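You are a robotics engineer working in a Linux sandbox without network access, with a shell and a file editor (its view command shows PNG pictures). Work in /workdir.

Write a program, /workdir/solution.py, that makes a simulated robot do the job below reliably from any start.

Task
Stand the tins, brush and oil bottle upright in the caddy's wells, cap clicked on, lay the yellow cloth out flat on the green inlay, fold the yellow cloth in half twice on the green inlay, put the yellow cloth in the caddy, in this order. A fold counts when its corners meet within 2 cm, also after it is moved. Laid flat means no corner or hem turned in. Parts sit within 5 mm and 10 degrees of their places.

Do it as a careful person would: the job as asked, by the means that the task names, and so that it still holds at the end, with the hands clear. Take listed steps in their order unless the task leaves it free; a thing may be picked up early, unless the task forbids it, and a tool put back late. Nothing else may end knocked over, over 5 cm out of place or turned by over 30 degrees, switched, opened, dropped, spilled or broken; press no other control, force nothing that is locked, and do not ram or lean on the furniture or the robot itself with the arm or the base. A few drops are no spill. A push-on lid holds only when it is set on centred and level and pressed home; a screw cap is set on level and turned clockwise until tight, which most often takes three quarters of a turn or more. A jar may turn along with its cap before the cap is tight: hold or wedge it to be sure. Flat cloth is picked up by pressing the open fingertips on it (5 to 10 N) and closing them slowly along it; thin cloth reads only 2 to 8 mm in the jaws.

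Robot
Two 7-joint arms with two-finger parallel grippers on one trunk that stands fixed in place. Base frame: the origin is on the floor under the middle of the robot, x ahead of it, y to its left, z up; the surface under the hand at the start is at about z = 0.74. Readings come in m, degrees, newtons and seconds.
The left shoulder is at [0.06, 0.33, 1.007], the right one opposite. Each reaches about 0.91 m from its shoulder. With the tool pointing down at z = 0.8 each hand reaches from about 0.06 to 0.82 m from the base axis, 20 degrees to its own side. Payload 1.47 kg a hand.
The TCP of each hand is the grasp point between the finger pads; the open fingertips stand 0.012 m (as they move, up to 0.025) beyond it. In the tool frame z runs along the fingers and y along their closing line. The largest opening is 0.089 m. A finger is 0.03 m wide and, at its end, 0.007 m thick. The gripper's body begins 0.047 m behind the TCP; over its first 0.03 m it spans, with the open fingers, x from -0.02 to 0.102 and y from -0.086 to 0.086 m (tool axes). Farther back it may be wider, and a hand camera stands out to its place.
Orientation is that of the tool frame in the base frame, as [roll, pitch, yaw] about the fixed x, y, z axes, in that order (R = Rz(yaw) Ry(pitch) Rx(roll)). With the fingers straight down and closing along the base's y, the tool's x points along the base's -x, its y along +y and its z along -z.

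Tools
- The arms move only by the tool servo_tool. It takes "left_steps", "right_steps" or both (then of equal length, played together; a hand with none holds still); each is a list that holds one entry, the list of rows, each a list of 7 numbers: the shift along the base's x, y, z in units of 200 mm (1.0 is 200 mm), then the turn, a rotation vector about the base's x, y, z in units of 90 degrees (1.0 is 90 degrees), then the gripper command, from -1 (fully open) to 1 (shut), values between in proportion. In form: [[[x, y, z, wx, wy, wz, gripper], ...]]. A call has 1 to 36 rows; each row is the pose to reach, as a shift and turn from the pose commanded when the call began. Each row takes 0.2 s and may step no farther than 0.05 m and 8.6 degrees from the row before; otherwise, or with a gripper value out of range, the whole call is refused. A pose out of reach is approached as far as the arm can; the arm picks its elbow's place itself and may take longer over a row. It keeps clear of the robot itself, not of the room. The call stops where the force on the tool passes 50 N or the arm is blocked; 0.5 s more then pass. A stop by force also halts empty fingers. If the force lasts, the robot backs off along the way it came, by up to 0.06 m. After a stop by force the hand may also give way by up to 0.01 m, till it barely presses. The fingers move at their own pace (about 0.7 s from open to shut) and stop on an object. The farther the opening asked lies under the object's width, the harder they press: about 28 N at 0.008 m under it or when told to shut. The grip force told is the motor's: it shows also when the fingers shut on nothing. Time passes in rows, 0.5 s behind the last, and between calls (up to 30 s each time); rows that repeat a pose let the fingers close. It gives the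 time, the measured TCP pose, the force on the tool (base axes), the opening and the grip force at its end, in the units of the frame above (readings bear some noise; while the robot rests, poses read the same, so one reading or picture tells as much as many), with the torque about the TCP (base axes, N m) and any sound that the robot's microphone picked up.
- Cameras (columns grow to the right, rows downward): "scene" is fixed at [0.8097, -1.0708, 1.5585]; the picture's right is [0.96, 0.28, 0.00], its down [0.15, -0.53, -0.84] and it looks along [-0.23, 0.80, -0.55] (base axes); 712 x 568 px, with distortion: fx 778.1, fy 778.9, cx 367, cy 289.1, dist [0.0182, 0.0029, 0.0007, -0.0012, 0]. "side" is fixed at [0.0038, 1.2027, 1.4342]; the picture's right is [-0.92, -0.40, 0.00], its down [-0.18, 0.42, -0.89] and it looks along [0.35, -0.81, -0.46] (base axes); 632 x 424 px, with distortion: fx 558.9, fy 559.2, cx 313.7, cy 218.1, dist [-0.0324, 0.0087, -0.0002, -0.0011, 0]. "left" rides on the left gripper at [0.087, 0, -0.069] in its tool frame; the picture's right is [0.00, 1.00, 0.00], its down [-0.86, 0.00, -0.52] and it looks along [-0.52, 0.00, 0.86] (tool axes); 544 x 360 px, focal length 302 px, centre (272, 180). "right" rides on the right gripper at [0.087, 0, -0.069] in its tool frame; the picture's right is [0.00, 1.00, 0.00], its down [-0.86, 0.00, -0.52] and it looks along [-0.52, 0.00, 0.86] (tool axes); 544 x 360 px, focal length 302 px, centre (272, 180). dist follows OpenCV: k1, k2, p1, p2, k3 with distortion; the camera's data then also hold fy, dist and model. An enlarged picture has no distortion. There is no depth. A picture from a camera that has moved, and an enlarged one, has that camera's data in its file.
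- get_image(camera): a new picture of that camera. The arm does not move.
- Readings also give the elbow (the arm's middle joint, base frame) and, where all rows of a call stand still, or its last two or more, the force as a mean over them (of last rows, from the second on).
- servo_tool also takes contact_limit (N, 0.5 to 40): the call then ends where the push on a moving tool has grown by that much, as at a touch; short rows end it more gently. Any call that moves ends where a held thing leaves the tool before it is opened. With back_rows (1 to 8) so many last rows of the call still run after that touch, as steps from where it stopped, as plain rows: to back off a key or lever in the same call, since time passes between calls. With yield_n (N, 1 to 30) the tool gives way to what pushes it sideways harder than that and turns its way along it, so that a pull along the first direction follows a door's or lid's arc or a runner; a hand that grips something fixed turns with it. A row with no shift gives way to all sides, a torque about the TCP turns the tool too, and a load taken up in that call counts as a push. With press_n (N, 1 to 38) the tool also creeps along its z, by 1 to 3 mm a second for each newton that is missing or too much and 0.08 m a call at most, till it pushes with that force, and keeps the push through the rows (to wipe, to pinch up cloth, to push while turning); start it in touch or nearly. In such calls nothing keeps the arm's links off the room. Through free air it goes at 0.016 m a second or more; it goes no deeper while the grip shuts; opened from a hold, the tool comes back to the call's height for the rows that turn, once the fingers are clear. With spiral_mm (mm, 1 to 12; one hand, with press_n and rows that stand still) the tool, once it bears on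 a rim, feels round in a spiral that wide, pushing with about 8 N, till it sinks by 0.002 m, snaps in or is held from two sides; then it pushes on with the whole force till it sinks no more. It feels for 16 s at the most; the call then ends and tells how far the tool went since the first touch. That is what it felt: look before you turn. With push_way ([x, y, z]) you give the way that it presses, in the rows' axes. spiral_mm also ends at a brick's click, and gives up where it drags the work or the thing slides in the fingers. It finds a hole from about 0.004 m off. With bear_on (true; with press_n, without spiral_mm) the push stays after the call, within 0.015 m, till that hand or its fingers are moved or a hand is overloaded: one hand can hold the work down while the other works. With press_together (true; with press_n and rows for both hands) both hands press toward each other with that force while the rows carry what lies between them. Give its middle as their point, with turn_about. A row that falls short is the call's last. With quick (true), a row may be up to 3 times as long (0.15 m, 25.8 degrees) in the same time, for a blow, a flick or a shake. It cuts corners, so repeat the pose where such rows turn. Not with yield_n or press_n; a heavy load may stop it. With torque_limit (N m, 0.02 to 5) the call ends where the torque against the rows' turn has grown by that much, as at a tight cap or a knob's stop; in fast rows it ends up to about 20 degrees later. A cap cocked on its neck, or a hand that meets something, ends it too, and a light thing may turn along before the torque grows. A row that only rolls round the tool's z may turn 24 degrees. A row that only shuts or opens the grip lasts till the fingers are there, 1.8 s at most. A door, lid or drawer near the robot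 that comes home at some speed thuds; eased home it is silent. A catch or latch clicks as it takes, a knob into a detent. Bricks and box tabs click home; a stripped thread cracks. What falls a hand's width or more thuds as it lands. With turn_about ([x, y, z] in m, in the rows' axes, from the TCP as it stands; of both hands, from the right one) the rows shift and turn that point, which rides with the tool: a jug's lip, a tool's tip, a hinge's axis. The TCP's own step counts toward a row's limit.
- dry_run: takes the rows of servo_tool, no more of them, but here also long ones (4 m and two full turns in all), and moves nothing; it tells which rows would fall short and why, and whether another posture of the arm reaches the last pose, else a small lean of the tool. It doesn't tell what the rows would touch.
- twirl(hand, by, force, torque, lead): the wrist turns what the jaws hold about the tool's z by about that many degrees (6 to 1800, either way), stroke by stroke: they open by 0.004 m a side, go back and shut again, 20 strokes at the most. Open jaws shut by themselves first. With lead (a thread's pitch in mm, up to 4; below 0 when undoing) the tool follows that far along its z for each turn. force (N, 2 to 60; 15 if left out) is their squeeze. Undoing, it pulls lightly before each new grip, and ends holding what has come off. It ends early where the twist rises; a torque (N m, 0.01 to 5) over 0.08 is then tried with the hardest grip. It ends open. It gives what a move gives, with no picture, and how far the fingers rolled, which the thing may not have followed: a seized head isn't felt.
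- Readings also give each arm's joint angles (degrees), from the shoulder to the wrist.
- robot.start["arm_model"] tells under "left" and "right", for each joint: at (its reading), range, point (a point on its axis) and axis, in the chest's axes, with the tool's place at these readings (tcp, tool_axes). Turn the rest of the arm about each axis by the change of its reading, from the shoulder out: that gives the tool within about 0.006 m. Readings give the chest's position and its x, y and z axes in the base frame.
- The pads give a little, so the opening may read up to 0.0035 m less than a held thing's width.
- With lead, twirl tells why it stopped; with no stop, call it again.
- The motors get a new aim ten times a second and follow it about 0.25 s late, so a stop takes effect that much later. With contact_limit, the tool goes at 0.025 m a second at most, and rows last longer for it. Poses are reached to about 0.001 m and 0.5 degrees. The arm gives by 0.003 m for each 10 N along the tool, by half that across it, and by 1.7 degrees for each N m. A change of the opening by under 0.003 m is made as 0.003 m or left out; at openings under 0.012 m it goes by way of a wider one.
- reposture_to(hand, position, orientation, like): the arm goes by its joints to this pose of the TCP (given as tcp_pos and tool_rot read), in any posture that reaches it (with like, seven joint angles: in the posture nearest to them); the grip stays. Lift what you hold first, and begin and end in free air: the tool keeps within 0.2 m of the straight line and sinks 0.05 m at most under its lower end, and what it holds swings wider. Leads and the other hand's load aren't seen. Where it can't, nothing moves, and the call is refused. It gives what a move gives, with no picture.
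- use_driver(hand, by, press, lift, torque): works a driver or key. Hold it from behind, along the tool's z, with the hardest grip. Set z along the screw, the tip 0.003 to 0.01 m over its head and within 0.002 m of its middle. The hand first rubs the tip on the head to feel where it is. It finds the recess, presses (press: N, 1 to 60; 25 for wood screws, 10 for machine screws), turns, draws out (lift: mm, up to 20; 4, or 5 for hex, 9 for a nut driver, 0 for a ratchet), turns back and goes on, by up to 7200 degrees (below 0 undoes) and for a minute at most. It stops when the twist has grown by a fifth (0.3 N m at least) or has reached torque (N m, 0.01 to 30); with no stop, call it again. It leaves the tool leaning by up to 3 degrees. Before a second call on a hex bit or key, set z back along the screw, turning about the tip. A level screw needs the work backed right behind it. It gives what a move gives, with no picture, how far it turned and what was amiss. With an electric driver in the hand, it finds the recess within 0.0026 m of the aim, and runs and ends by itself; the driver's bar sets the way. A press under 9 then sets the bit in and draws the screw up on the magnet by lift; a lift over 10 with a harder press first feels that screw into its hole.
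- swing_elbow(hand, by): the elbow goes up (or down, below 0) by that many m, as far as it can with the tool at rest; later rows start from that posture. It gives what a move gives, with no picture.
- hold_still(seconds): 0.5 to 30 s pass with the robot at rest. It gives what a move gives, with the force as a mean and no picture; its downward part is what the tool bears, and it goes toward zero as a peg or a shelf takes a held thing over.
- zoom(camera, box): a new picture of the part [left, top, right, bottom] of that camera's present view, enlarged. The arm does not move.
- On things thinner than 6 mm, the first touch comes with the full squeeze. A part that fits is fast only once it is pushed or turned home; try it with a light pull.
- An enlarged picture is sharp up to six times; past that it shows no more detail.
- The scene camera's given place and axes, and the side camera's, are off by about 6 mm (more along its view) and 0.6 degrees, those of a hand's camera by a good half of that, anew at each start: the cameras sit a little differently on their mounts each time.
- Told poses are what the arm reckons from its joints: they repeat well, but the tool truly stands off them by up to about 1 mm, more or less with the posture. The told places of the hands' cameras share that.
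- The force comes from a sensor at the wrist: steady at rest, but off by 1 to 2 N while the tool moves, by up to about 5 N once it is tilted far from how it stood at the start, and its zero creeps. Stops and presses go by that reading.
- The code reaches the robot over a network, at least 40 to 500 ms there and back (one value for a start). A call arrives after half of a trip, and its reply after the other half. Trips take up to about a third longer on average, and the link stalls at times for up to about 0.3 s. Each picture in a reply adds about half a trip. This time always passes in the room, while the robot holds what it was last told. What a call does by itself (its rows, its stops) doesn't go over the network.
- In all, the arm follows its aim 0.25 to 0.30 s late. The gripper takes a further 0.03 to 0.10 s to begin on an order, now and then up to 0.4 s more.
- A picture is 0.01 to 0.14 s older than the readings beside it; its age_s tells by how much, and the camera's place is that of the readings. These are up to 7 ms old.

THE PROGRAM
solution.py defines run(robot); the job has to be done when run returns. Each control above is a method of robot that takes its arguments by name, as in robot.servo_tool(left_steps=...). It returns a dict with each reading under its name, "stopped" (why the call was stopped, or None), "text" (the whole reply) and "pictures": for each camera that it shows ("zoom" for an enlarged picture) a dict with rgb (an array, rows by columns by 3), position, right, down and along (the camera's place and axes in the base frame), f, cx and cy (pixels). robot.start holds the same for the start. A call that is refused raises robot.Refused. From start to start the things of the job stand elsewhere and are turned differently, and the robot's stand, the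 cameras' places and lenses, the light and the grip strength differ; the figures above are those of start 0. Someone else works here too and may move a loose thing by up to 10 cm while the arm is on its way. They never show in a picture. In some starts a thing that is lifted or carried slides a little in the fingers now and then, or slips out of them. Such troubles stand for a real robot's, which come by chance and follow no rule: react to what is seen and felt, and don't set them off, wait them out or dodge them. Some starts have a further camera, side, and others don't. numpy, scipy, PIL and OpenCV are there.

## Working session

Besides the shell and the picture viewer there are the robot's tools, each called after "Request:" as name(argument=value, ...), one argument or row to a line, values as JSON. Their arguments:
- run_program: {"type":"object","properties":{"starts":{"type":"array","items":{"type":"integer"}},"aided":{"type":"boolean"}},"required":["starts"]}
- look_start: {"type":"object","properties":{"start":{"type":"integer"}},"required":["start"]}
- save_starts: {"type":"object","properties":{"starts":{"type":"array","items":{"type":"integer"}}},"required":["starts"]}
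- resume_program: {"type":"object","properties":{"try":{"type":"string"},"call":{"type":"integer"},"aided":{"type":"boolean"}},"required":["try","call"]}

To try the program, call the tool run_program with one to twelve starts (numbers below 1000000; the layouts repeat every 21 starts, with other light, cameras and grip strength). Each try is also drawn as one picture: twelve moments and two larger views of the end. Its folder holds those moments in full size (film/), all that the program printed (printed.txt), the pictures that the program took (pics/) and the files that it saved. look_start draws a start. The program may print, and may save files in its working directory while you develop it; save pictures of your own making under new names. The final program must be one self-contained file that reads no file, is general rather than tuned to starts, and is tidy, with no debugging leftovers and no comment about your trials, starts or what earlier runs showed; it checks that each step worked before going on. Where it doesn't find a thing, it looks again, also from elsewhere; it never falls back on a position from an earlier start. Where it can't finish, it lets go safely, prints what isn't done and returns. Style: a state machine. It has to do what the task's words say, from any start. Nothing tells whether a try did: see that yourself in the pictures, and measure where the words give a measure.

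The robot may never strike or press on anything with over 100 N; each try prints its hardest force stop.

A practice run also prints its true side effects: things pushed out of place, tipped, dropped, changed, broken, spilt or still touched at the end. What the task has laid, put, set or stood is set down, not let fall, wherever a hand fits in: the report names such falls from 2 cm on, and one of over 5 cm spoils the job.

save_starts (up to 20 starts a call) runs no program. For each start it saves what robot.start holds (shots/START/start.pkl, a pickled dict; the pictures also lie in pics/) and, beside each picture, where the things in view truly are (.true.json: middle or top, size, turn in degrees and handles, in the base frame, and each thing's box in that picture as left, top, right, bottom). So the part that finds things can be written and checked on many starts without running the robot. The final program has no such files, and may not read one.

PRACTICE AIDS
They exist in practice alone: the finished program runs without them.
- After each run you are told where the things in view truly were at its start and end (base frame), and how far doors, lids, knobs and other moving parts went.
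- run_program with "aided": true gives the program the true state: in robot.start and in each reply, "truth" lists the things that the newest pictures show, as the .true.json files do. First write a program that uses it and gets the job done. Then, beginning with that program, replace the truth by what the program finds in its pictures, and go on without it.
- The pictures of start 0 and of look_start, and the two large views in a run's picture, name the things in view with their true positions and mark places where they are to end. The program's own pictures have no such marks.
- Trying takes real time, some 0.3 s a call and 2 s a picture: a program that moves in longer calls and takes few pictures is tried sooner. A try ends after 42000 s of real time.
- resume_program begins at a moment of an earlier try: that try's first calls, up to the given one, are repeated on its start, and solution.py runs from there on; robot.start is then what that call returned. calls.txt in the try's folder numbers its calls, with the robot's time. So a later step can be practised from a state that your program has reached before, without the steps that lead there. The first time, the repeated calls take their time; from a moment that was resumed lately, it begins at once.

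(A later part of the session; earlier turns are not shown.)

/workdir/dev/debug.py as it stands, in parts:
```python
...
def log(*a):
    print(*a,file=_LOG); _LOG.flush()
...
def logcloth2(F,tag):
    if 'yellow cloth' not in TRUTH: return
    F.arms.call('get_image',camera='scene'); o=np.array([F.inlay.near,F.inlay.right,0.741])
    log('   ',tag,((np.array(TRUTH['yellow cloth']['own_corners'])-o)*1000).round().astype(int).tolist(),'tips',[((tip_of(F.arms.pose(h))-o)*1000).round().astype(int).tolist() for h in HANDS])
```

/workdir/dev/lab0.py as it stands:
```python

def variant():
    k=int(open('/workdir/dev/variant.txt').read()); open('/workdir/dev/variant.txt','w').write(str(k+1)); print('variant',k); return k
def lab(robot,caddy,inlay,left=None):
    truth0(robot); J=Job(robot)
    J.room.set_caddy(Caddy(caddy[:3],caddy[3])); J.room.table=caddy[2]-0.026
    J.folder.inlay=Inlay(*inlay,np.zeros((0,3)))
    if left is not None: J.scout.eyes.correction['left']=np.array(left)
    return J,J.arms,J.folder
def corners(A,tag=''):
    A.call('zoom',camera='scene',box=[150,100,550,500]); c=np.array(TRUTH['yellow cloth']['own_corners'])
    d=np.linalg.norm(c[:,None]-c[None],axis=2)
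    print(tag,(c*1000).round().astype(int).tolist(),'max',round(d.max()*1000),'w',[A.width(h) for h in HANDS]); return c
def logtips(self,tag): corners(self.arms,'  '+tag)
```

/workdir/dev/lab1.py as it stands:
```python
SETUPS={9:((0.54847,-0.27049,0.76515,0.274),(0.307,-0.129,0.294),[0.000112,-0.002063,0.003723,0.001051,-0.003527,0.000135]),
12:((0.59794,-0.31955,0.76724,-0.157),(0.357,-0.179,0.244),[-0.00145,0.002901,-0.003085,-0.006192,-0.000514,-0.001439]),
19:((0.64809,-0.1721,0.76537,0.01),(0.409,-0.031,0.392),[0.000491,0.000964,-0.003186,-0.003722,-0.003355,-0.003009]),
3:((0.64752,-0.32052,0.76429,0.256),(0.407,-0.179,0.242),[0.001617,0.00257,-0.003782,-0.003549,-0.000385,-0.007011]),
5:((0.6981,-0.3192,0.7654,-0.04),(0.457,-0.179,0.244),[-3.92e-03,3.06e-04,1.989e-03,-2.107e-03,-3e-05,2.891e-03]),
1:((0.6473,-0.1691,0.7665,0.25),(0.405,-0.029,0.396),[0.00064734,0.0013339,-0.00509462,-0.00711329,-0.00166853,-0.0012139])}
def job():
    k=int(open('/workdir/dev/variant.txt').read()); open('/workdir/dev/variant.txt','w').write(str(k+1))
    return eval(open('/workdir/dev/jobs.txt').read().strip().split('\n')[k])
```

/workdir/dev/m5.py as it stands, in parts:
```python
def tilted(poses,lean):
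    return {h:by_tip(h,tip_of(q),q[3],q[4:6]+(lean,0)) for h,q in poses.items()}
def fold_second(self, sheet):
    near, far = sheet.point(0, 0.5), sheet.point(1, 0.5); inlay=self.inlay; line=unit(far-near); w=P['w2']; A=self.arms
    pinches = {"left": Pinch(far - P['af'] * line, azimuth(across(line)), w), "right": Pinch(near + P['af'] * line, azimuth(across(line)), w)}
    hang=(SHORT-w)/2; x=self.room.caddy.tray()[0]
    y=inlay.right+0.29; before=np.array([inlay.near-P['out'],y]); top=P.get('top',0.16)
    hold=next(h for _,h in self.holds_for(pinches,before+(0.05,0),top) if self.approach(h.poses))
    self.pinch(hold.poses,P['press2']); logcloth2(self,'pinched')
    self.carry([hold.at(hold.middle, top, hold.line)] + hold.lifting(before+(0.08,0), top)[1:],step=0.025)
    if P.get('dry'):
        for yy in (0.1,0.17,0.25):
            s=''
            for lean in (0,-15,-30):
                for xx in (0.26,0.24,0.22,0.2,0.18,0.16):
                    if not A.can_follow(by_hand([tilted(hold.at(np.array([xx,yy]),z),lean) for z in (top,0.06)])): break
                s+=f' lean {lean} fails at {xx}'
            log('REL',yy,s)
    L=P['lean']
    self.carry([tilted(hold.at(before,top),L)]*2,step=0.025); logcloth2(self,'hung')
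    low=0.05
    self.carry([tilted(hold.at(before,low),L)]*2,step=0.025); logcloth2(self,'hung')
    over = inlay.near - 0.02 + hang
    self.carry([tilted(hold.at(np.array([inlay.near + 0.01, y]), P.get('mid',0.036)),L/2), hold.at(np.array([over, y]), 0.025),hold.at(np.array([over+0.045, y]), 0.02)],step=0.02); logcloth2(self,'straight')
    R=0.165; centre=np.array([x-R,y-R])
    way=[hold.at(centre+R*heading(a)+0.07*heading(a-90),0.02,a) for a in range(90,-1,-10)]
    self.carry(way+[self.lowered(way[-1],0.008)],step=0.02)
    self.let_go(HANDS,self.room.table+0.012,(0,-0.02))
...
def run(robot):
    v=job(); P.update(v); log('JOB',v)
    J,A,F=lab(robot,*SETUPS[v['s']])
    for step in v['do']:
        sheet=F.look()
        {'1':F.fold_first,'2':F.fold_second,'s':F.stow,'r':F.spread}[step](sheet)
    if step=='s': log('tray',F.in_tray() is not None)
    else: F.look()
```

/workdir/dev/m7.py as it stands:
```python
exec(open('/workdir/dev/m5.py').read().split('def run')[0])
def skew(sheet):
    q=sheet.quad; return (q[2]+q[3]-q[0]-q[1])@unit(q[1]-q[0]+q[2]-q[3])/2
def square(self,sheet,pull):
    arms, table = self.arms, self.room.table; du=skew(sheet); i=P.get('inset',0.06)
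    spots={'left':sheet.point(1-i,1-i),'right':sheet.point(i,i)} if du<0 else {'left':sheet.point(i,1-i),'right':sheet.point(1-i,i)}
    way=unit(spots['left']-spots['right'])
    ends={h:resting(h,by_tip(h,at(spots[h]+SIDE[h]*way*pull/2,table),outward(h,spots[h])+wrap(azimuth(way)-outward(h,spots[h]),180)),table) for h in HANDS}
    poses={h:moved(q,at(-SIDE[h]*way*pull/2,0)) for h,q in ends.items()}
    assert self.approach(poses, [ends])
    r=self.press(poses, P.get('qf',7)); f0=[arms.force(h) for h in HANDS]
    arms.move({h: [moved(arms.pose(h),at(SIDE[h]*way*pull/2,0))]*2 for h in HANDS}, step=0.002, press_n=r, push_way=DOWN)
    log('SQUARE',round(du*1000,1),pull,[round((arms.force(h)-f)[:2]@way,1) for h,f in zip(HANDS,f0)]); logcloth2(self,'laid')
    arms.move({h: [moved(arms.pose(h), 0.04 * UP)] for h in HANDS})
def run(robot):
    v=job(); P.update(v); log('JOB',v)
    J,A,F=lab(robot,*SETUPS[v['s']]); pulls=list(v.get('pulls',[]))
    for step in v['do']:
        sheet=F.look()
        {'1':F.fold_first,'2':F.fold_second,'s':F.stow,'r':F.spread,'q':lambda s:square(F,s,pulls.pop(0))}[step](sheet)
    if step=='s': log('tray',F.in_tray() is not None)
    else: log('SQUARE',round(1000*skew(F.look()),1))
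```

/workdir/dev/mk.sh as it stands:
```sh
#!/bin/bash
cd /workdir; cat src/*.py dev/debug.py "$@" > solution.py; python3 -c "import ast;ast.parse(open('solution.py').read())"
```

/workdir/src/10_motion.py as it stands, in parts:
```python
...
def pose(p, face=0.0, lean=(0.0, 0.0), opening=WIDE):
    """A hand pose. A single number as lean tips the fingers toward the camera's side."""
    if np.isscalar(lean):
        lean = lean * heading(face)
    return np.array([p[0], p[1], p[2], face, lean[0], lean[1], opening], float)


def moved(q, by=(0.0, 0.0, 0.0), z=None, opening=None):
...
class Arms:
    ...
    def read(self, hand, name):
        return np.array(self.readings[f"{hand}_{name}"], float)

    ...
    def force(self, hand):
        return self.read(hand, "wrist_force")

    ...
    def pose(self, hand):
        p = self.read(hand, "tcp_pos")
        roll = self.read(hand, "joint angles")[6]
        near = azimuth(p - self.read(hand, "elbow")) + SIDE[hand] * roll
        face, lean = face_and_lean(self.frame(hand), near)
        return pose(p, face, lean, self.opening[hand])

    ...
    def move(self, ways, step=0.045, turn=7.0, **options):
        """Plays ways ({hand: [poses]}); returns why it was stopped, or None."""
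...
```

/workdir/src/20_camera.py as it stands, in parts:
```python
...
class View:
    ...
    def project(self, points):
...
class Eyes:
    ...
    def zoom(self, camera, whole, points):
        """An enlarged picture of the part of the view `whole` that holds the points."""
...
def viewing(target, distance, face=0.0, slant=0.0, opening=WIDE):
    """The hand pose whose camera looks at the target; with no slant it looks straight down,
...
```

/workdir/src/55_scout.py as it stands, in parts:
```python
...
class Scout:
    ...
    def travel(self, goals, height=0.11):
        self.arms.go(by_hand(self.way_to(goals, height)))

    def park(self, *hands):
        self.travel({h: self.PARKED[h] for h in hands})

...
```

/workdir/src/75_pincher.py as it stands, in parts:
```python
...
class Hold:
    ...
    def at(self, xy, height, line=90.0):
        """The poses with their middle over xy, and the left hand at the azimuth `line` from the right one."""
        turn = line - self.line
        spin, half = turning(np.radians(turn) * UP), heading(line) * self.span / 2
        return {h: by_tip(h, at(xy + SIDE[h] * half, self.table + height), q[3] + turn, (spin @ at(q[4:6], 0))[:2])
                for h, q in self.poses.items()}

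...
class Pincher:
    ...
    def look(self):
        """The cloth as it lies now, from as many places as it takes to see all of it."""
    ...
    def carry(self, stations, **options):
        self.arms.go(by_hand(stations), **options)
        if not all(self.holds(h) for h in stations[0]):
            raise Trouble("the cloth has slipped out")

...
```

Request:
resume_program(
  try="028_start12",
  call=159,
  aided=true,
)

```text
start 12: the program ran to its end; ended at 366 s after 44 calls; force stops 0; side effects: none; picture: runs/039_start12/film.png
truly, at the start (base frame, m): polish tin middle [0.385, -0.22, 0.762], turned 150.0 degrees; wax tin middle [0.411, -0.302, 0.762], turned 77.0 degrees; oil bottle middle [0.401, -0.422, 0.782], turned -117.0 degrees; dusting brush middle [0.476, -0.115, 0.748], turned -3.0 degrees; black bottle cap middle [0.35, -0.312, 0.749], turned 123.0 degrees; yellow cloth middle [0.622, -0.017, 0.757], its own corners [[0.582, 0.045, 0.741], [0.517, 0.008, 0.762], [0.657, -0.16, 0.742], [0.693, 0.071, 0.755]], 26% lying open; green inlay top [0.638, 0.177, 0.74], turned -90.0 degrees; caddy top [0.598, -0.288, 0.745], turned -90.0 degrees; caddy middle [0.598, -0.32, 0.753], turned -90.0 degrees
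truly, at the end (base frame, m): polish tin middle [0.385, -0.22, 0.762], turned 150.0 degrees; wax tin middle [0.411, -0.302, 0.762], turned 77.0 degrees; oil bottle middle [0.401, -0.422, 0.782], turned -117.0 degrees; dusting brush middle [0.595, -0.486, 0.748], turned -14.0 degrees; black bottle cap middle [0.35, -0.312, 0.749], turned 123.0 degrees; yellow cloth middle [0.585, 0.03, 0.742], its own corners [[0.793, -0.123, 0.742], [0.79, 0.169, 0.741], [0.38, 0.184, 0.746], [0.38, -0.106, 0.75]], 97% lying open; green inlay top [0.638, 0.177, 0.74], turned -90.0 degrees; caddy top [0.598, -0.288, 0.745], turned -90.0 degrees; caddy middle [0.598, -0.32, 0.753], turned -90.0 degrees
```

```bash
cd /workdir; python dev/lg.py '039*'
```

```text
039_start12 {s:12,do:qqq,pulls:[0.008,0.014,0.024]}
  k0 1.007 L[412,414]W[300,295] flat [[424,60,2],[427,351,0],[11,363,5],[13,69,9]] du -10
    SQUARE -5.1 0.008 [np.float64(-1.3), np.float64(2.9)]
    laid flat [[424,57,2],[433,351,0],[14,364,4],[13,66,3]] du -4
  k1 1.011 L[412,414]W[299,297] flat [[424,57,2],[430,351,0],[14,364,5],[13,70,9]] du -8
    SQUARE -2.1 0.014 [np.float64(-1.4), np.float64(1.7)]
    laid flat [[424,57,2],[438,353,0],[20,363,5],[10,66,3]] du 7
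  k2 1.005 L[412,414]W[295,297] flat [[426,59,3],[436,354,0],[21,364,6],[13,71,9]] du 2
    SQUARE 7.1 0.024 [np.float64(-3.8), np.float64(1.1)]
    laid flat [[438,56,0],[430,351,0],[14,368,0],[23,75,9]] du -30
  k3 0.978 L[410,404]W[288,294] flat [[436,56,1],[433,348,0],[23,363,5],[23,73,9]] du -18
    SQUARE -13.3
```

```bash
cd /workdir; python - <<'EOF'
s=open('dev/m7.py').read()
s=s.replace("    spots={'left'","    if pull is None:\n        if abs(du)<0.002: return log('SQUARE',round(du*1000,1),'skip')\n        pull=0.0055+abs(du)/1.1\n    spots={'left'")
s=s.replace("pulls.pop(0)","pulls.pop(0) if pulls else None").replace("; logcloth2(self,'laid')\n    arms.move({h: [moved(arms.pose(h), 0.04","\n    arms.move({h: [moved(arms.pose(h), 0.04")
s=s.replace("[round((arms.force(h)-f)[:2]@way,1)","[float(round((arms.force(h)-f)[:2]@way,1))").replace("round(du*1000,1),pull,","round(du*1000,1),round(pull,4),")
s=s.replace("def run(robot):\n","P.update(out=0.09,lean=-15)\ndef run(robot):\n").replace("    else: log('SQUARE',round(1000*skew(F.look()),1))","    else: F.look()")
open('dev/m7.py','w').write(s)
s=open('dev/m5.py').read()
s=s.replace("    self.carry([tilted(hold.at(before,low),L)]*2,step=0.025); logcloth2(self,'hung')","    self.carry([tilted(hold.at(before,low),L)]*2,step=0.025)")
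open('dev/m5.py','w').write(s)
EOF
cat > dev/jobs.txt <<'EOF'
dict(s=12,do='qq12')
dict(s=9,do='qq12')
EOF
echo 0 > dev/variant.txt; dev/mk.sh dev/lab0.py dev/lab1.py dev/m7.py
```

```text
(no output)
```

Request:
resume_program(
  try="028_start12",
  call=159,
  aided=true,
)

```text
start 12: the program ran to its end; ended at 446 s after 72 calls; force stops 0; side effects: none; picture: runs/040_start12/film.png
truly, at the start (base frame, m): polish tin middle [0.385, -0.22, 0.762], turned 150.0 degrees; wax tin middle [0.411, -0.302, 0.762], turned 77.0 degrees; oil bottle middle [0.401, -0.422, 0.782], turned -117.0 degrees; dusting brush middle [0.476, -0.115, 0.748], turned -3.0 degrees; black bottle cap middle [0.35, -0.312, 0.749], turned 123.0 degrees; yellow cloth middle [0.622, -0.017, 0.757], its own corners [[0.582, 0.045, 0.741], [0.517, 0.008, 0.762], [0.657, -0.16, 0.742], [0.693, 0.071, 0.755]], 26% lying open; green inlay top [0.638, 0.177, 0.74], turned -90.0 degrees; caddy top [0.598, -0.288, 0.745], turned -90.0 degrees; caddy middle [0.598, -0.32, 0.753], turned -90.0 degrees
truly, at the end (base frame, m): polish tin middle [0.385, -0.22, 0.762], turned 150.0 degrees; wax tin middle [0.411, -0.302, 0.762], turned 77.0 degrees; oil bottle middle [0.401, -0.422, 0.782], turned -117.0 degrees; dusting brush middle [0.595, -0.486, 0.748], turned -14.0 degrees; black bottle cap middle [0.35, -0.312, 0.749], turned 123.0 degrees; yellow cloth middle [0.598, -0.082, 0.745], its own corners [[0.508, -0.011, 0.741], [0.487, -0.018, 0.742], [0.48, -0.022, 0.749], [0.505, -0.028, 0.741]], 28% lying open; green inlay top [0.638, 0.177, 0.74], turned -90.0 degrees; caddy top [0.598, -0.288, 0.745], turned -90.0 degrees; caddy middle [0.598,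 -0.32, 0.753], turned -90.0 degrees
```

Request:
resume_program(
  try="028_start9",
  call=87,
  aided=true,
)

```text
start 9: the program ran to its end; ended at 337 s after 84 calls; force stops 0; side effects: none; picture: runs/041_start9/film.png
truly, at the start (base frame, m): polish tin middle [0.358, -0.185, 0.762], turned -168.0 degrees; wax tin middle [0.33, -0.364, 0.762], turned 113.0 degrees; oil bottle middle [0.333, -0.301, 0.782], turned 73.0 degrees; dusting brush middle [0.463, -0.07, 0.748], turned 13.0 degrees; black bottle cap middle [0.326, -0.44, 0.749], turned 136.0 degrees; yellow cloth middle [0.486, 0.041, 0.757], its own corners [[0.405, 0.061, 0.741], [0.372, 0.008, 0.762], [0.581, -0.027, 0.741], [0.606, 0.154, 0.742]], 31% lying open; green inlay top [0.588, 0.227, 0.74], turned -90.0 degrees; caddy top [0.548, -0.238, 0.745], turned -90.0 degrees; caddy middle [0.548, -0.27, 0.753], turned -90.0 degrees
truly, at the end (base frame, m): polish tin middle [0.358, -0.185, 0.762], turned -168.0 degrees; wax tin middle [0.33, -0.364, 0.762], turned 113.0 degrees; oil bottle middle [0.333, -0.301, 0.782], turned 73.0 degrees; dusting brush middle [0.545, -0.433, 0.748], turned -85.0 degrees; black bottle cap middle [0.326, -0.44, 0.749], turned 136.0 degrees; yellow cloth middle [0.545, -0.031, 0.744], its own corners [[0.441, 0.036, 0.748], [0.441, 0.023, 0.741], [0.446, 0.042, 0.744], [0.444, 0.035, 0.746]], 26% lying open; green inlay top [0.588, 0.227, 0.74], turned -90.0 degrees; caddy top [0.548, -0.238, 0.745], turned -90.0 degrees; caddy middle [0.548, -0.27, 0.753], turned -90.0 degrees
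```

```bash
cd /workdir; python dev/lg.py '04[01]*'
```

```text
040_start12 {s:12,do:qq12}
  k0 1.008 L[412,413]W[300,295] flat [[424,60,2],[427,351,0],[11,363,5],[13,69,9]] du -10
    SQUARE -4.5 0.0096 [-1.4, 3.9]
  k1 1.012 L[412,414]W[299,297] flat [[424,56,2],[430,351,0],[15,364,5],[12,70,9]] du -7
    SQUARE -1.5 skip
  k2 1.011 L[412,414]W[299,297] flat [[424,56,2],[430,351,0],[15,364,5],[12,70,9]] du -7
    PINCH 7 [0.0024, 0.0024]
    pinched n [187,189,-188,-188] u [-18,274,281,-13]
  k3 0.523 L[210,212]W[300,301] [30,47,0][31,345,1] pairs [-2,10,14] [-6,4,5]
    PINCH 10 [0.0032, 0.0038]
    pinched n [115,-107,-110,105] u [-23,-32,-37,-23]
    hung [-95,184,42] [[7,7,-10],[-11,-7,4],[-16,-7,2],[21,8,4]] MAX 40
    straight [32,180,3] [[-5,10,-3],[-1,-8,0],[-2,-11,7],[9,8,-3]] MAX 24
  k4 0.288 L[209,230]W[155,168] [138,159,2] [[13,9,-2],[-8,2,-1],[-15,-2,6],[10,-8,-2]] MAX 31
041_start9 {s:9,do:qq12}
  k0 1.002 L[414,416]W[293,294] flat [[43,369,0],[30,74,0],[433,46,10],[458,336,0]] du -4
    SQUARE -7.6 0.0124 [-0.8, 3.2]
  k1 1.009 L[417,415]W[295,296] flat [[48,369,0],[30,74,0],[437,45,10],[464,336,0]] du 1
    SQUARE -3.1 0.0083 [-0.9, 2.7]
  k2 1.009 L[416,414]W[295,296] flat [[51,371,0],[31,76,0],[439,45,10],[466,337,0]] du 0
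    PINCH 7 [0.0024, 0.0024]
    pinched n [-187,-187,186,191] u [278,-16,-18,273]
  k3 0.515 L[209,209]W[298,301] [23,343,1][28,48,1] pairs [3,-2,-1] [1,-4,-1]
    PINCH 10 [0.0048, 0.0039]
    pinched n [-111,114,122,-110] u [-25,-21,-20,-23]
    hung [-101,193,38] [[-5,-4,6],[12,-4,2],[-2,6,-14],[-6,1,6]] MAX 23
    straight [29,186,3] [[-3,-2,3],[10,-2,-3],[-9,4,-1],[1,0,1]] MAX 20
  k4 0.268 L[211,212]W[156,151] [136,163,4] [[-2,2,3],[-2,-11,-4],[3,8,-1],[1,1,1]] MAX 20
```

```bash
cd /workdir; grep -n "def viewing" -A14 src/20_camera.py; grep -n "def zoom" -A14 src/20_camera.py; tail -4 runs/041_start9/calls.txt; cat > dev/m8.py <<'EOF'
def edge_on(F,tag):
    F.eyes.look('scene'); c=np.array(TRUTH['yellow cloth']['own_corners']).mean(0); F.scout.park('left')
    target=c+(0,-0.07,0)
    q=viewing(target,0.17,180,20); q=pose(target+(-0.03,0,0.085),170,-25); 
    for face,lean,off in ((150,-28,(-0.03,0.02,0.075)),):
        q=pose(target+off,face,lean); F.scout.travel({'right':q},0.03); v=F.eyes.look('right')
        z=F.eyes.zoom('right',v,np.array([c+(0,0.025,0.015),c+(0,-0.165,-0.005),c+(0.02,0,0.02),c+(-0.01,-0.16,0)]))
        im=np.ascontiguousarray(z.rgb[...,::-1])
        for p in TRUTH['yellow cloth']['own_corners']: cv2.circle(im,tuple(int(x) for x in z.project(np.array(p))),2,(255,0,255),1)
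        cv2.imwrite(tag+'.png',np.hstack([v.rgb[...,::-1],cv2.resize(im,None,fx=360/im.shape[0],fy=360/im.shape[0])]))
        cv2.imwrite(tag+'z.png',im); log('REL',TRUTH['yellow cloth']['top_z'])
def run(robot):
    v=job(); J,A,F=lab(robot,*SETUPS[v['s']]); edge_on(F,'edge')
EOF
echo "dict(s=9)" > dev/jobs.txt; echo 0 > dev/variant.txt; dev/mk.sh dev/lab0.py dev/lab1.py dev/m8.py
```

```text
159:def viewing(target, distance, face=0.0, slant=0.0, opening=WIDE):
160-    """The hand pose whose camera looks at the target; with no slant it looks straight down,
161-    with a positive one it stands off to the camera's side of the hand."""
162-    q = pose((0, 0, 0), face, 31.1 - slant, opening)
163-    frame = axes(q)
164-    along = frame @ np.array([-0.517, 0.0, 0.856])
165-    q[:3] = np.asarray(target, float) - distance * along - frame @ CAMERA_MOUNT
166-    return q
167-
168-
169-def shares(rgb, blur=0.8):
170-    """Each colour's share of a pixel's brightness, and that brightness."""
171-    image = cv2.GaussianBlur(rgb.astype(np.float32), (0, 0), blur) if blur else rgb.astype(np.float32)
172-    total = image.sum(-1) + 6
173-    return image[..., 0] / total, image[..., 1] / total, image[..., 2] / total, total / 3
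148:    def zoom(self, camera, whole, points):
149-        """An enlarged picture of the part of the view `whole` that holds the points."""
150-        height, width = whole.rgb.shape[:2]
151-        u = whole.project(points)
152-        size = np.clip(max(np.ptp(u[:, 0]) / width, np.ptp(u[:, 1]) / height), 1 / 6, 1)
153-        half = size * np.array([width, height]) / 2
154-        middle = np.clip((u.min(0) + u.max(0)) / 2, half, np.array([width, height]) - half)
155-        box = [int(round(v)) for v in (*(middle - half), *(middle + half))]
156-        return self.view(camera, self.arms.call("zoom", camera=camera, box=box)["pictures"]["zoom"])
157-
158-
159-def viewing(target, distance, face=0.0, slant=0.0, opening=WIDE):
160-    """The hand pose whose camera looks at the target; with no slant it looks straight down,
161-    with a positive one it stands off to the camera's side of the hand."""
162-    q = pose((0, 0, 0), face, 31.1 - slant, opening)
168 335.1 s servo_tool
169 336.1 s servo_tool
170 336.2 s get_image
171 336.8 s zoom
```

Request:
resume_program(
  try="041_start9",
  call=169,
  aided=true,
)

```text
start 9: the program ran to its end; ended at 348 s after 6 calls; force stops 0; side effects: none; picture: runs/042_start9/film.png
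truly, at the start (base frame, m): polish tin middle [0.358, -0.185, 0.762], turned -168.0 degrees; wax tin middle [0.33, -0.364, 0.762], turned 113.0 degrees; oil bottle middle [0.333, -0.301, 0.782], turned 73.0 degrees; dusting brush middle [0.463, -0.07, 0.748], turned 13.0 degrees; black bottle cap middle [0.326, -0.44, 0.749], turned 136.0 degrees; yellow cloth middle [0.486, 0.041, 0.757], its own corners [[0.405, 0.061, 0.741], [0.372, 0.008, 0.762], [0.581, -0.027, 0.741], [0.606, 0.154, 0.742]], 31% lying open; green inlay top [0.588, 0.227, 0.74], turned -90.0 degrees; caddy top [0.548, -0.238, 0.745], turned -90.0 degrees; caddy middle [0.548, -0.27, 0.753], turned -90.0 degrees
truly, at the end (base frame, m): polish tin middle [0.358, -0.185, 0.762], turned -168.0 degrees; wax tin middle [0.33, -0.364, 0.762], turned 113.0 degrees; oil bottle middle [0.333, -0.301, 0.782], turned 73.0 degrees; dusting brush middle [0.545, -0.433, 0.748], turned -85.0 degrees; black bottle cap middle [0.326, -0.44, 0.749], turned 136.0 degrees; yellow cloth middle [0.545, -0.031, 0.744], its own corners [[0.441, 0.036, 0.748], [0.441, 0.023, 0.741], [0.446, 0.042, 0.744], [0.444, 0.035, 0.746]], 26% lying open; green inlay top [0.588, 0.227, 0.74], turned -90.0 degrees; caddy top [0.548, -0.238, 0.745], turned -90.0 degrees; caddy middle [0.548, -0.27, 0.753], turned -90.0 degrees; blue t-shirt middle [0.495, 0.382, 0.762], its own corners (two of the hem, then the upper outer ends) [[0.444, 0.359, 0.743], [0.499, 0.388, 0.742], [0.527, 0.32, 0.741], [0.451, 0.497, 0.741]], the middle of its top edge [0.54, 0.417, 0.742], 22% lying open
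```

View /workdir/runs/042_start9/edge.png

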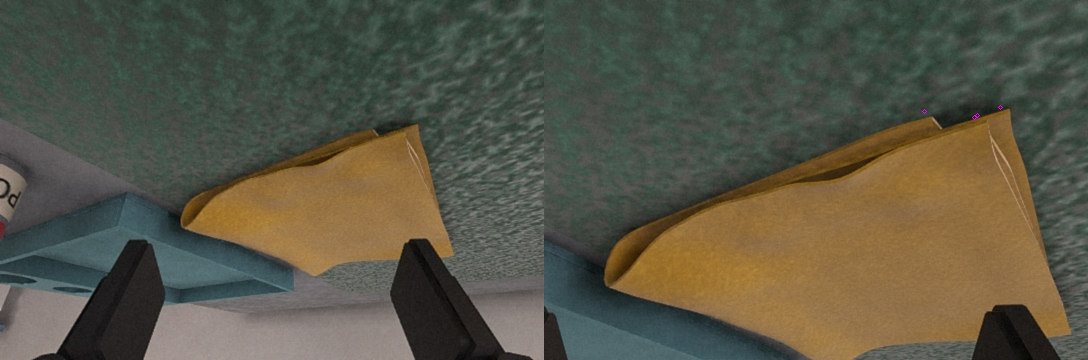

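```bash
cd /workdir; wc -l src/*.py dev/*.py | tail -60; cat src/10_motion.py
```

```text
   213 src/75_pincher.py
   227 src/80_folder.py
   163 src/90_job.py
   115 dev/base0.py
   122 dev/cloth1.py
    60 dev/debug.py
    34 dev/e1.py
    28 dev/e2.py
    26 dev/e3.py
    11 dev/e4.py
    21 dev/e5.py
    43 dev/e6.py
    22 dev/e7.py
    40 dev/e8.py
    23 dev/e9.py
    17 dev/env.py
    28 dev/fitcaddy.py
    30 dev/kv.py
    30 dev/l1.py
    24 dev/l2.py
    19 dev/l3.py
    22 dev/l4.py
    47 dev/l5.py
     8 dev/l6.py
    35 dev/l7.py
    32 dev/l8.py
    14 dev/lab0.py
     9 dev/lab1.py
    10 dev/lf.py
    27 dev/lg.py
    28 dev/lq.py
    17 dev/ls.py
    28 dev/m1.py
     8 dev/m2.py
    49 dev/m3.py
    37 dev/m4.py
    37 dev/m5.py
    19 dev/m6.py
    26 dev/m7.py
    13 dev/m8.py
   314 dev/old_folder.py
    15 dev/sheet.py
    12 dev/t1.py
    18 dev/t10.py
     3 dev/t11.py
    13 dev/t12.py
    11 dev/t13.py
    14 dev/t14.py
    27 dev/t15.py
    39 dev/t2.py
    38 dev/t3.py
    23 dev/t4.py
    33 dev/t5.py
    31 dev/t6.py
    18 dev/t7.py
    21 dev/t8.py
     8 dev/t9.py
    25 dev/tops.py
     8 dev/truth.py
  3968 total
import collections
import functools
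import itertools

import cv2
import numpy as np
from scipy import ndimage
from scipy.spatial.transform import Rotation

# ----------------------------------------------------------------------------
# Geometry of the robot
#
# A hand pose is the vector [x, y, z, face, lean_x, lean_y, opening]: the TCP,
# the azimuth of the camera's side of the hand, the lean of the fingers from
# straight down (degrees, toward where they point) and the jaws' opening.
# ----------------------------------------------------------------------------

HANDS = ("left", "right")
SIDE = {"left": 1, "right": -1}
SHOULDER = {h: np.array([0.06, 0.33 * SIDE[h], 1.007]) for h in HANDS}
WIDE = 0.089
PAD = 0.0147
REACH = 0.632
UP = np.array([0.0, 0.0, 1.0])
CAMERA_MOUNT = np.array([0.087, 0.0, -0.069])


class Trouble(Exception):
    """A step did not work out; the state machine decides what comes next."""


def norm(v):
    return float(np.linalg.norm(v))


def unit(v):
    v = np.asarray(v, float)
    return v / (np.linalg.norm(v) + 1e-12)


def heading(degrees):
    return np.array([np.cos(np.radians(degrees)), np.sin(np.radians(degrees))])


def azimuth(v):
    return float(np.degrees(np.arctan2(v[1], v[0])))


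def wrap(degrees, period=360.0):
    return (degrees + period / 2) % period - period / 2


def across(v):
    return np.array([-v[1], v[0]])


def at(xy, z):
    return np.array([xy[0], xy[1], z], float)


def pose(p, face=0.0, lean=(0.0, 0.0), opening=WIDE):
    """A hand pose. A single number as lean tips the fingers toward the camera's side."""
    if np.isscalar(lean):
        lean = lean * heading(face)
    return np.array([p[0], p[1], p[2], face, lean[0], lean[1], opening], float)


def moved(q, by=(0.0, 0.0, 0.0), z=None, opening=None):
    q = np.array(q, float)
    q[:3] += by
    if z is not None:
        q[2] = z
    if opening is not None:
        q[6] = opening
    return q


def lean_matrix(lean):
    return Rotation.from_rotvec([lean[1], -lean[0], 0.0], degrees=True).as_matrix()


def axes(q):
    """The tool's axes (columns) in the base frame."""
    c, s = heading(q[3])
    return lean_matrix(q[4:6]) @ np.array([[c, s, 0.0], [s, -c, 0.0], [0.0, 0.0, -1.0]])


def face_and_lean(frame, near):
    z = frame[:, 2]
    lean = unit(z[:2]) * np.degrees(np.arccos(np.clip(-z[2], -1, 1)))
    face = azimuth(lean_matrix(lean).T @ frame[:, 0])
    return near + wrap(face - near), lean


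def outward(hand, p):
    return azimuth(np.asarray(p)[:2] - SHOULDER[hand][:2])


def wrist(hand, q):
    z = axes(q)[:, 2]
    flange = q[:3] - 0.247 * z
    d = at(heading(outward(hand, flange)), -0.15)
    return flange - 0.076 * unit(d - (d @ z) * z)


def in_reach(hand, q):
    return (norm(wrist(hand, q) - SHOULDER[hand]) < REACH
            and abs(q[3] - outward(hand, q)) < 160)


def drawn_in(hand, q):
    """The pose, brought toward the shoulder as far as is needed to reach it."""
    excess = norm(wrist(hand, q) - SHOULDER[hand]) - REACH + 0.01
    return moved(q, at(-max(excess, 0) * heading(outward(hand, q)), 0))


def tip_length(opening):
    """How far the fingertips stand beyond the TCP."""
    return 0.025 - 0.0131 * ((opening - 0.017) / 0.072) ** 2


def tip_of(q):
    return q[:3] + tip_length(q[6]) * axes(q)[:, 2]


def by_tip(hand, tip, face, lean=(0.0, 0.0)):
    """The pose that has the shut fingertips at a point, leaned on away from the shoulder until it is in reach."""
    q = pose(tip, face, lean, 0.0)
    while True:
        q[:3] = tip - tip_length(0.0) * axes(q)[:, 2]
        if norm(wrist(hand, q) - SHOULDER[hand]) < REACH - 0.004 or norm(q[4:6]) > 80:
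            return q
        q[4:6] += heading(outward(hand, tip))


@functools.lru_cache(maxsize=256)
def hand_model(opening):
    """Spheres (x, y, z, radius in the tool's axes) that trace the fingers and cover the rest of the hand."""
    half, tip = opening / 2, tip_length(opening)
    parts = []
    for s in (-1, 1):
        for back, thick in ((0, 0.007), (0.011, 0.01), (0.023, 0.013), (0.036, 0.016)):
            parts += [(x, s * (half + y), tip - back, 0) for x in (-PAD, -PAD / 2, 0, PAD / 2, PAD) for y in (0, thick)]
        parts += [(0, s * (half + 0.016), tip - 0.05, 0.016), (0, s * (half + 0.026), -0.062, 0.019),
                  (0, s * 0.022, -0.077, 0.03), (0, s * 0.015, -0.115, 0.04)]
    parts += [(0, 0, -z, 0.048) for z in (0.16, 0.2, 0.24, 0.28)]
    parts += [(*CAMERA_MOUNT, 0.02), (0.06, 0, -0.1, 0.014), (-0.053, 0, -0.112, 0.03)]
    return np.array(parts)


def hand_spheres(q):
    model = hand_model(round(q[6], 3))
    return q[:3] + model[:, :3] @ axes(q).T, model[:, 3]


def lowest(q):
    centres, radii = hand_spheres(q)
    return (centres[:, 2] - radii).min()


def strain(hand, q):
    """How awkward a pose is for the arm; infinite if it is out of reach."""
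    if not in_reach(hand, q):
        return np.inf
    span = norm(wrist(hand, q) - SHOULDER[hand])
    back = -q[4:6] @ heading(outward(hand, q))
    return (max(0, span - 0.57) * 15 + max(0, 0.33 - span) * 15 + max(0, back) / 25
            + max(0, abs(q[3] - outward(hand, q)) - 120) / 40)


def pose_of(hand, p, frame, opening):
    face, lean = face_and_lean(frame, outward(hand, p))
    return pose(p, face, lean, opening)


def arm_spheres(hand, q):
    """The hand and the forearm, with the elbow taken to be up."""
    centres, radii = hand_spheres(q)
    w = wrist(hand, q)
    span = min(norm(w - SHOULDER[hand]), 0.645)
    along = unit(w - SHOULDER[hand])
    a = (span ** 2 + 0.298 ** 2 - 0.351 ** 2) / (2 * span)
    elbow = SHOULDER[hand] + a * along + np.sqrt(max(0.298 ** 2 - a ** 2, 0)) * unit(UP - along[2] * along)
    forearm = np.linspace(w, elbow, 8)
    return np.vstack([centres, forearm]), np.concatenate([radii, np.full(8, 0.055)])


def gap_between(a, b):
    distance = np.linalg.norm(a[0][:, None] - b[0][None], axis=2)
    return float((distance - a[1][:, None] - b[1][None]).min())


def arms_gap(left, right):
    return gap_between(arm_spheres("left", left), arm_spheres("right", right))


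def by_hand(stations):
    """A list of {hand: pose} as {hand: [poses]}."""
    return {h: [poses[h] for poses in stations] for h in stations[0]}


class Arms:
    """Moves the hands along straight pieces between poses and keeps the last readings."""

    def __init__(self, robot):
        self.robot = robot
        self.readings = robot.start
        self.snaps = 0
        self.opening = {h: 0.0 if robot.start[h + "_finger_force"] > 4 else robot.start[h + "_width"]
                        for h in HANDS}

    def call(self, name, **arguments):
        try:
            reply = getattr(self.robot, name)(**arguments)
        except self.robot.Refused as refusal:
            raise Trouble(f"{name} was refused: {refusal}") from None
        if "left_tcp_pos" in reply:
            self.readings = reply
            self.snaps += any("heard" in line and "snap" in line for line in reply["text"].splitlines())
        return reply

    def read(self, hand, name):
        return np.array(self.readings[f"{hand}_{name}"], float)

    def width(self, hand):
        return float(self.read(hand, "width"))

    def force(self, hand):
        return self.read(hand, "wrist_force")

    def frame(self, hand):
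        return Rotation.from_euler("xyz", self.read(hand, "tool_rot"), degrees=True).as_matrix()

    def pose(self, hand):
        p = self.read(hand, "tcp_pos")
        roll = self.read(hand, "joint angles")[6]
        near = azimuth(p - self.read(hand, "elbow")) + SIDE[hand] * roll
        face, lean = face_and_lean(self.frame(hand), near)
        return pose(p, face, lean, self.opening[hand])

    def rows(self, ways, step, turn):
        """Cuts the ways of one or both hands into rows that they play together."""
        last = {h: self.pose(h) for h in ways}
        rows = {h: [] for h in ways}
        for goals in zip(*ways.values()):
            count = 1
            for h, q in zip(ways, goals):
                d = q - last[h]
                count = max(count, int(np.ceil(norm(d[:3]) / step)),
                            int(np.ceil((abs(d[3]) + norm(d[4:6])) / turn)))
            for h, q in zip(ways, goals):
                rows[h] += [last[h] + (q - last[h]) * k / count for k in range(1, count + 1)]
                last[h] = q
        return rows

    def steps(self, hand, rows):
        """The rows in the servo's units; each turn is told the way round that follows on from the last."""
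        p, frame = self.read(hand, "tcp_pos"), self.frame(hand)
        steps, last = [], np.zeros(3)
        for q in rows:
            turn = Rotation.from_matrix(axes(q) @ frame.T).as_rotvec(degrees=True)
            last = min(turn, turn - 360 * unit(turn), key=lambda t: norm(t - last))
            steps.append([float(v) for v in (*(q[:3] - p) / 0.2, *last / 90, np.clip(1 - 2 * q[6] / WIDE, -1, 1))])
        return [steps]

    def move(self, ways, step=0.045, turn=7.0, **options):
        """Plays ways ({hand: [poses]}); returns why it was stopped, or None."""
        rows = self.rows(ways, step, turn)
        total, done = len(next(iter(rows.values()))), 0
        while done < total:
            count = min(36, total - done)
            for h in rows:
                start = self.pose(h)
                swing = [abs(q[3] - start[3]) + norm(q[4:6] - start[4:6]) for q in rows[h][done:done + count]]
                count = min([count] + [max(k, 1) for k, s in enumerate(swing) if s > 125])
            part = {h: rows[h][done:done + count] for h in rows}
            reply = self.call("servo_tool", **{h + "_steps": self.steps(h, part[h]) for h in part}, **options)
            for h in part:
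                self.opening[h] = part[h][-1][6]
            done += count
            if reply["stopped"]:
                return reply["stopped"]
            if done < total and any(norm(self.read(h, "tcp_pos") - part[h][-1][:3]) > 0.004 for h in part):
                if any(norm(self.read(h, "tcp_pos") - part[h][-1][:3]) > 0.03 for h in part):
                    return "fell short"
                rows, done = self.rows({h: rows[h][done:] for h in rows}, step * 1.02, turn * 1.02), 0
                total = len(next(iter(rows.values())))
        return None

    def go(self, ways, slack=0.012, **options):
        """A move through free air that has to arrive."""
        stopped = self.move(ways, **options)
        for h, way in ways.items():
            q = self.pose(h)
            if norm(q[:3] - way[-1][:3]) > slack or norm(q[3:6] - way[-1][3:6]) > 8:
                raise Trouble(f"the {h} hand did not arrive ({stopped or 'out of reach'})")

    def can_follow(self, ways):
        """Whether the robot's own check finds all of the ways in reach."""
        for coarse in (1, 1.5, 2, 3):
            rows = self.rows(ways, 0.1 * coarse, 25 * coarse)
            if all(len(part) <= 36 for part in rows.values()):
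                break
        steps = {h + "_steps": self.steps(h, part[:36]) for h, part in rows.items()}
        return "every row is in reach" in self.call("dry_run", **steps)["text"]

    def shift(self, hand, by=(0.0, 0.0, 0.0), opening=None, **options):
        return self.move({hand: [moved(self.pose(hand), by, opening=opening)]}, **options)
```

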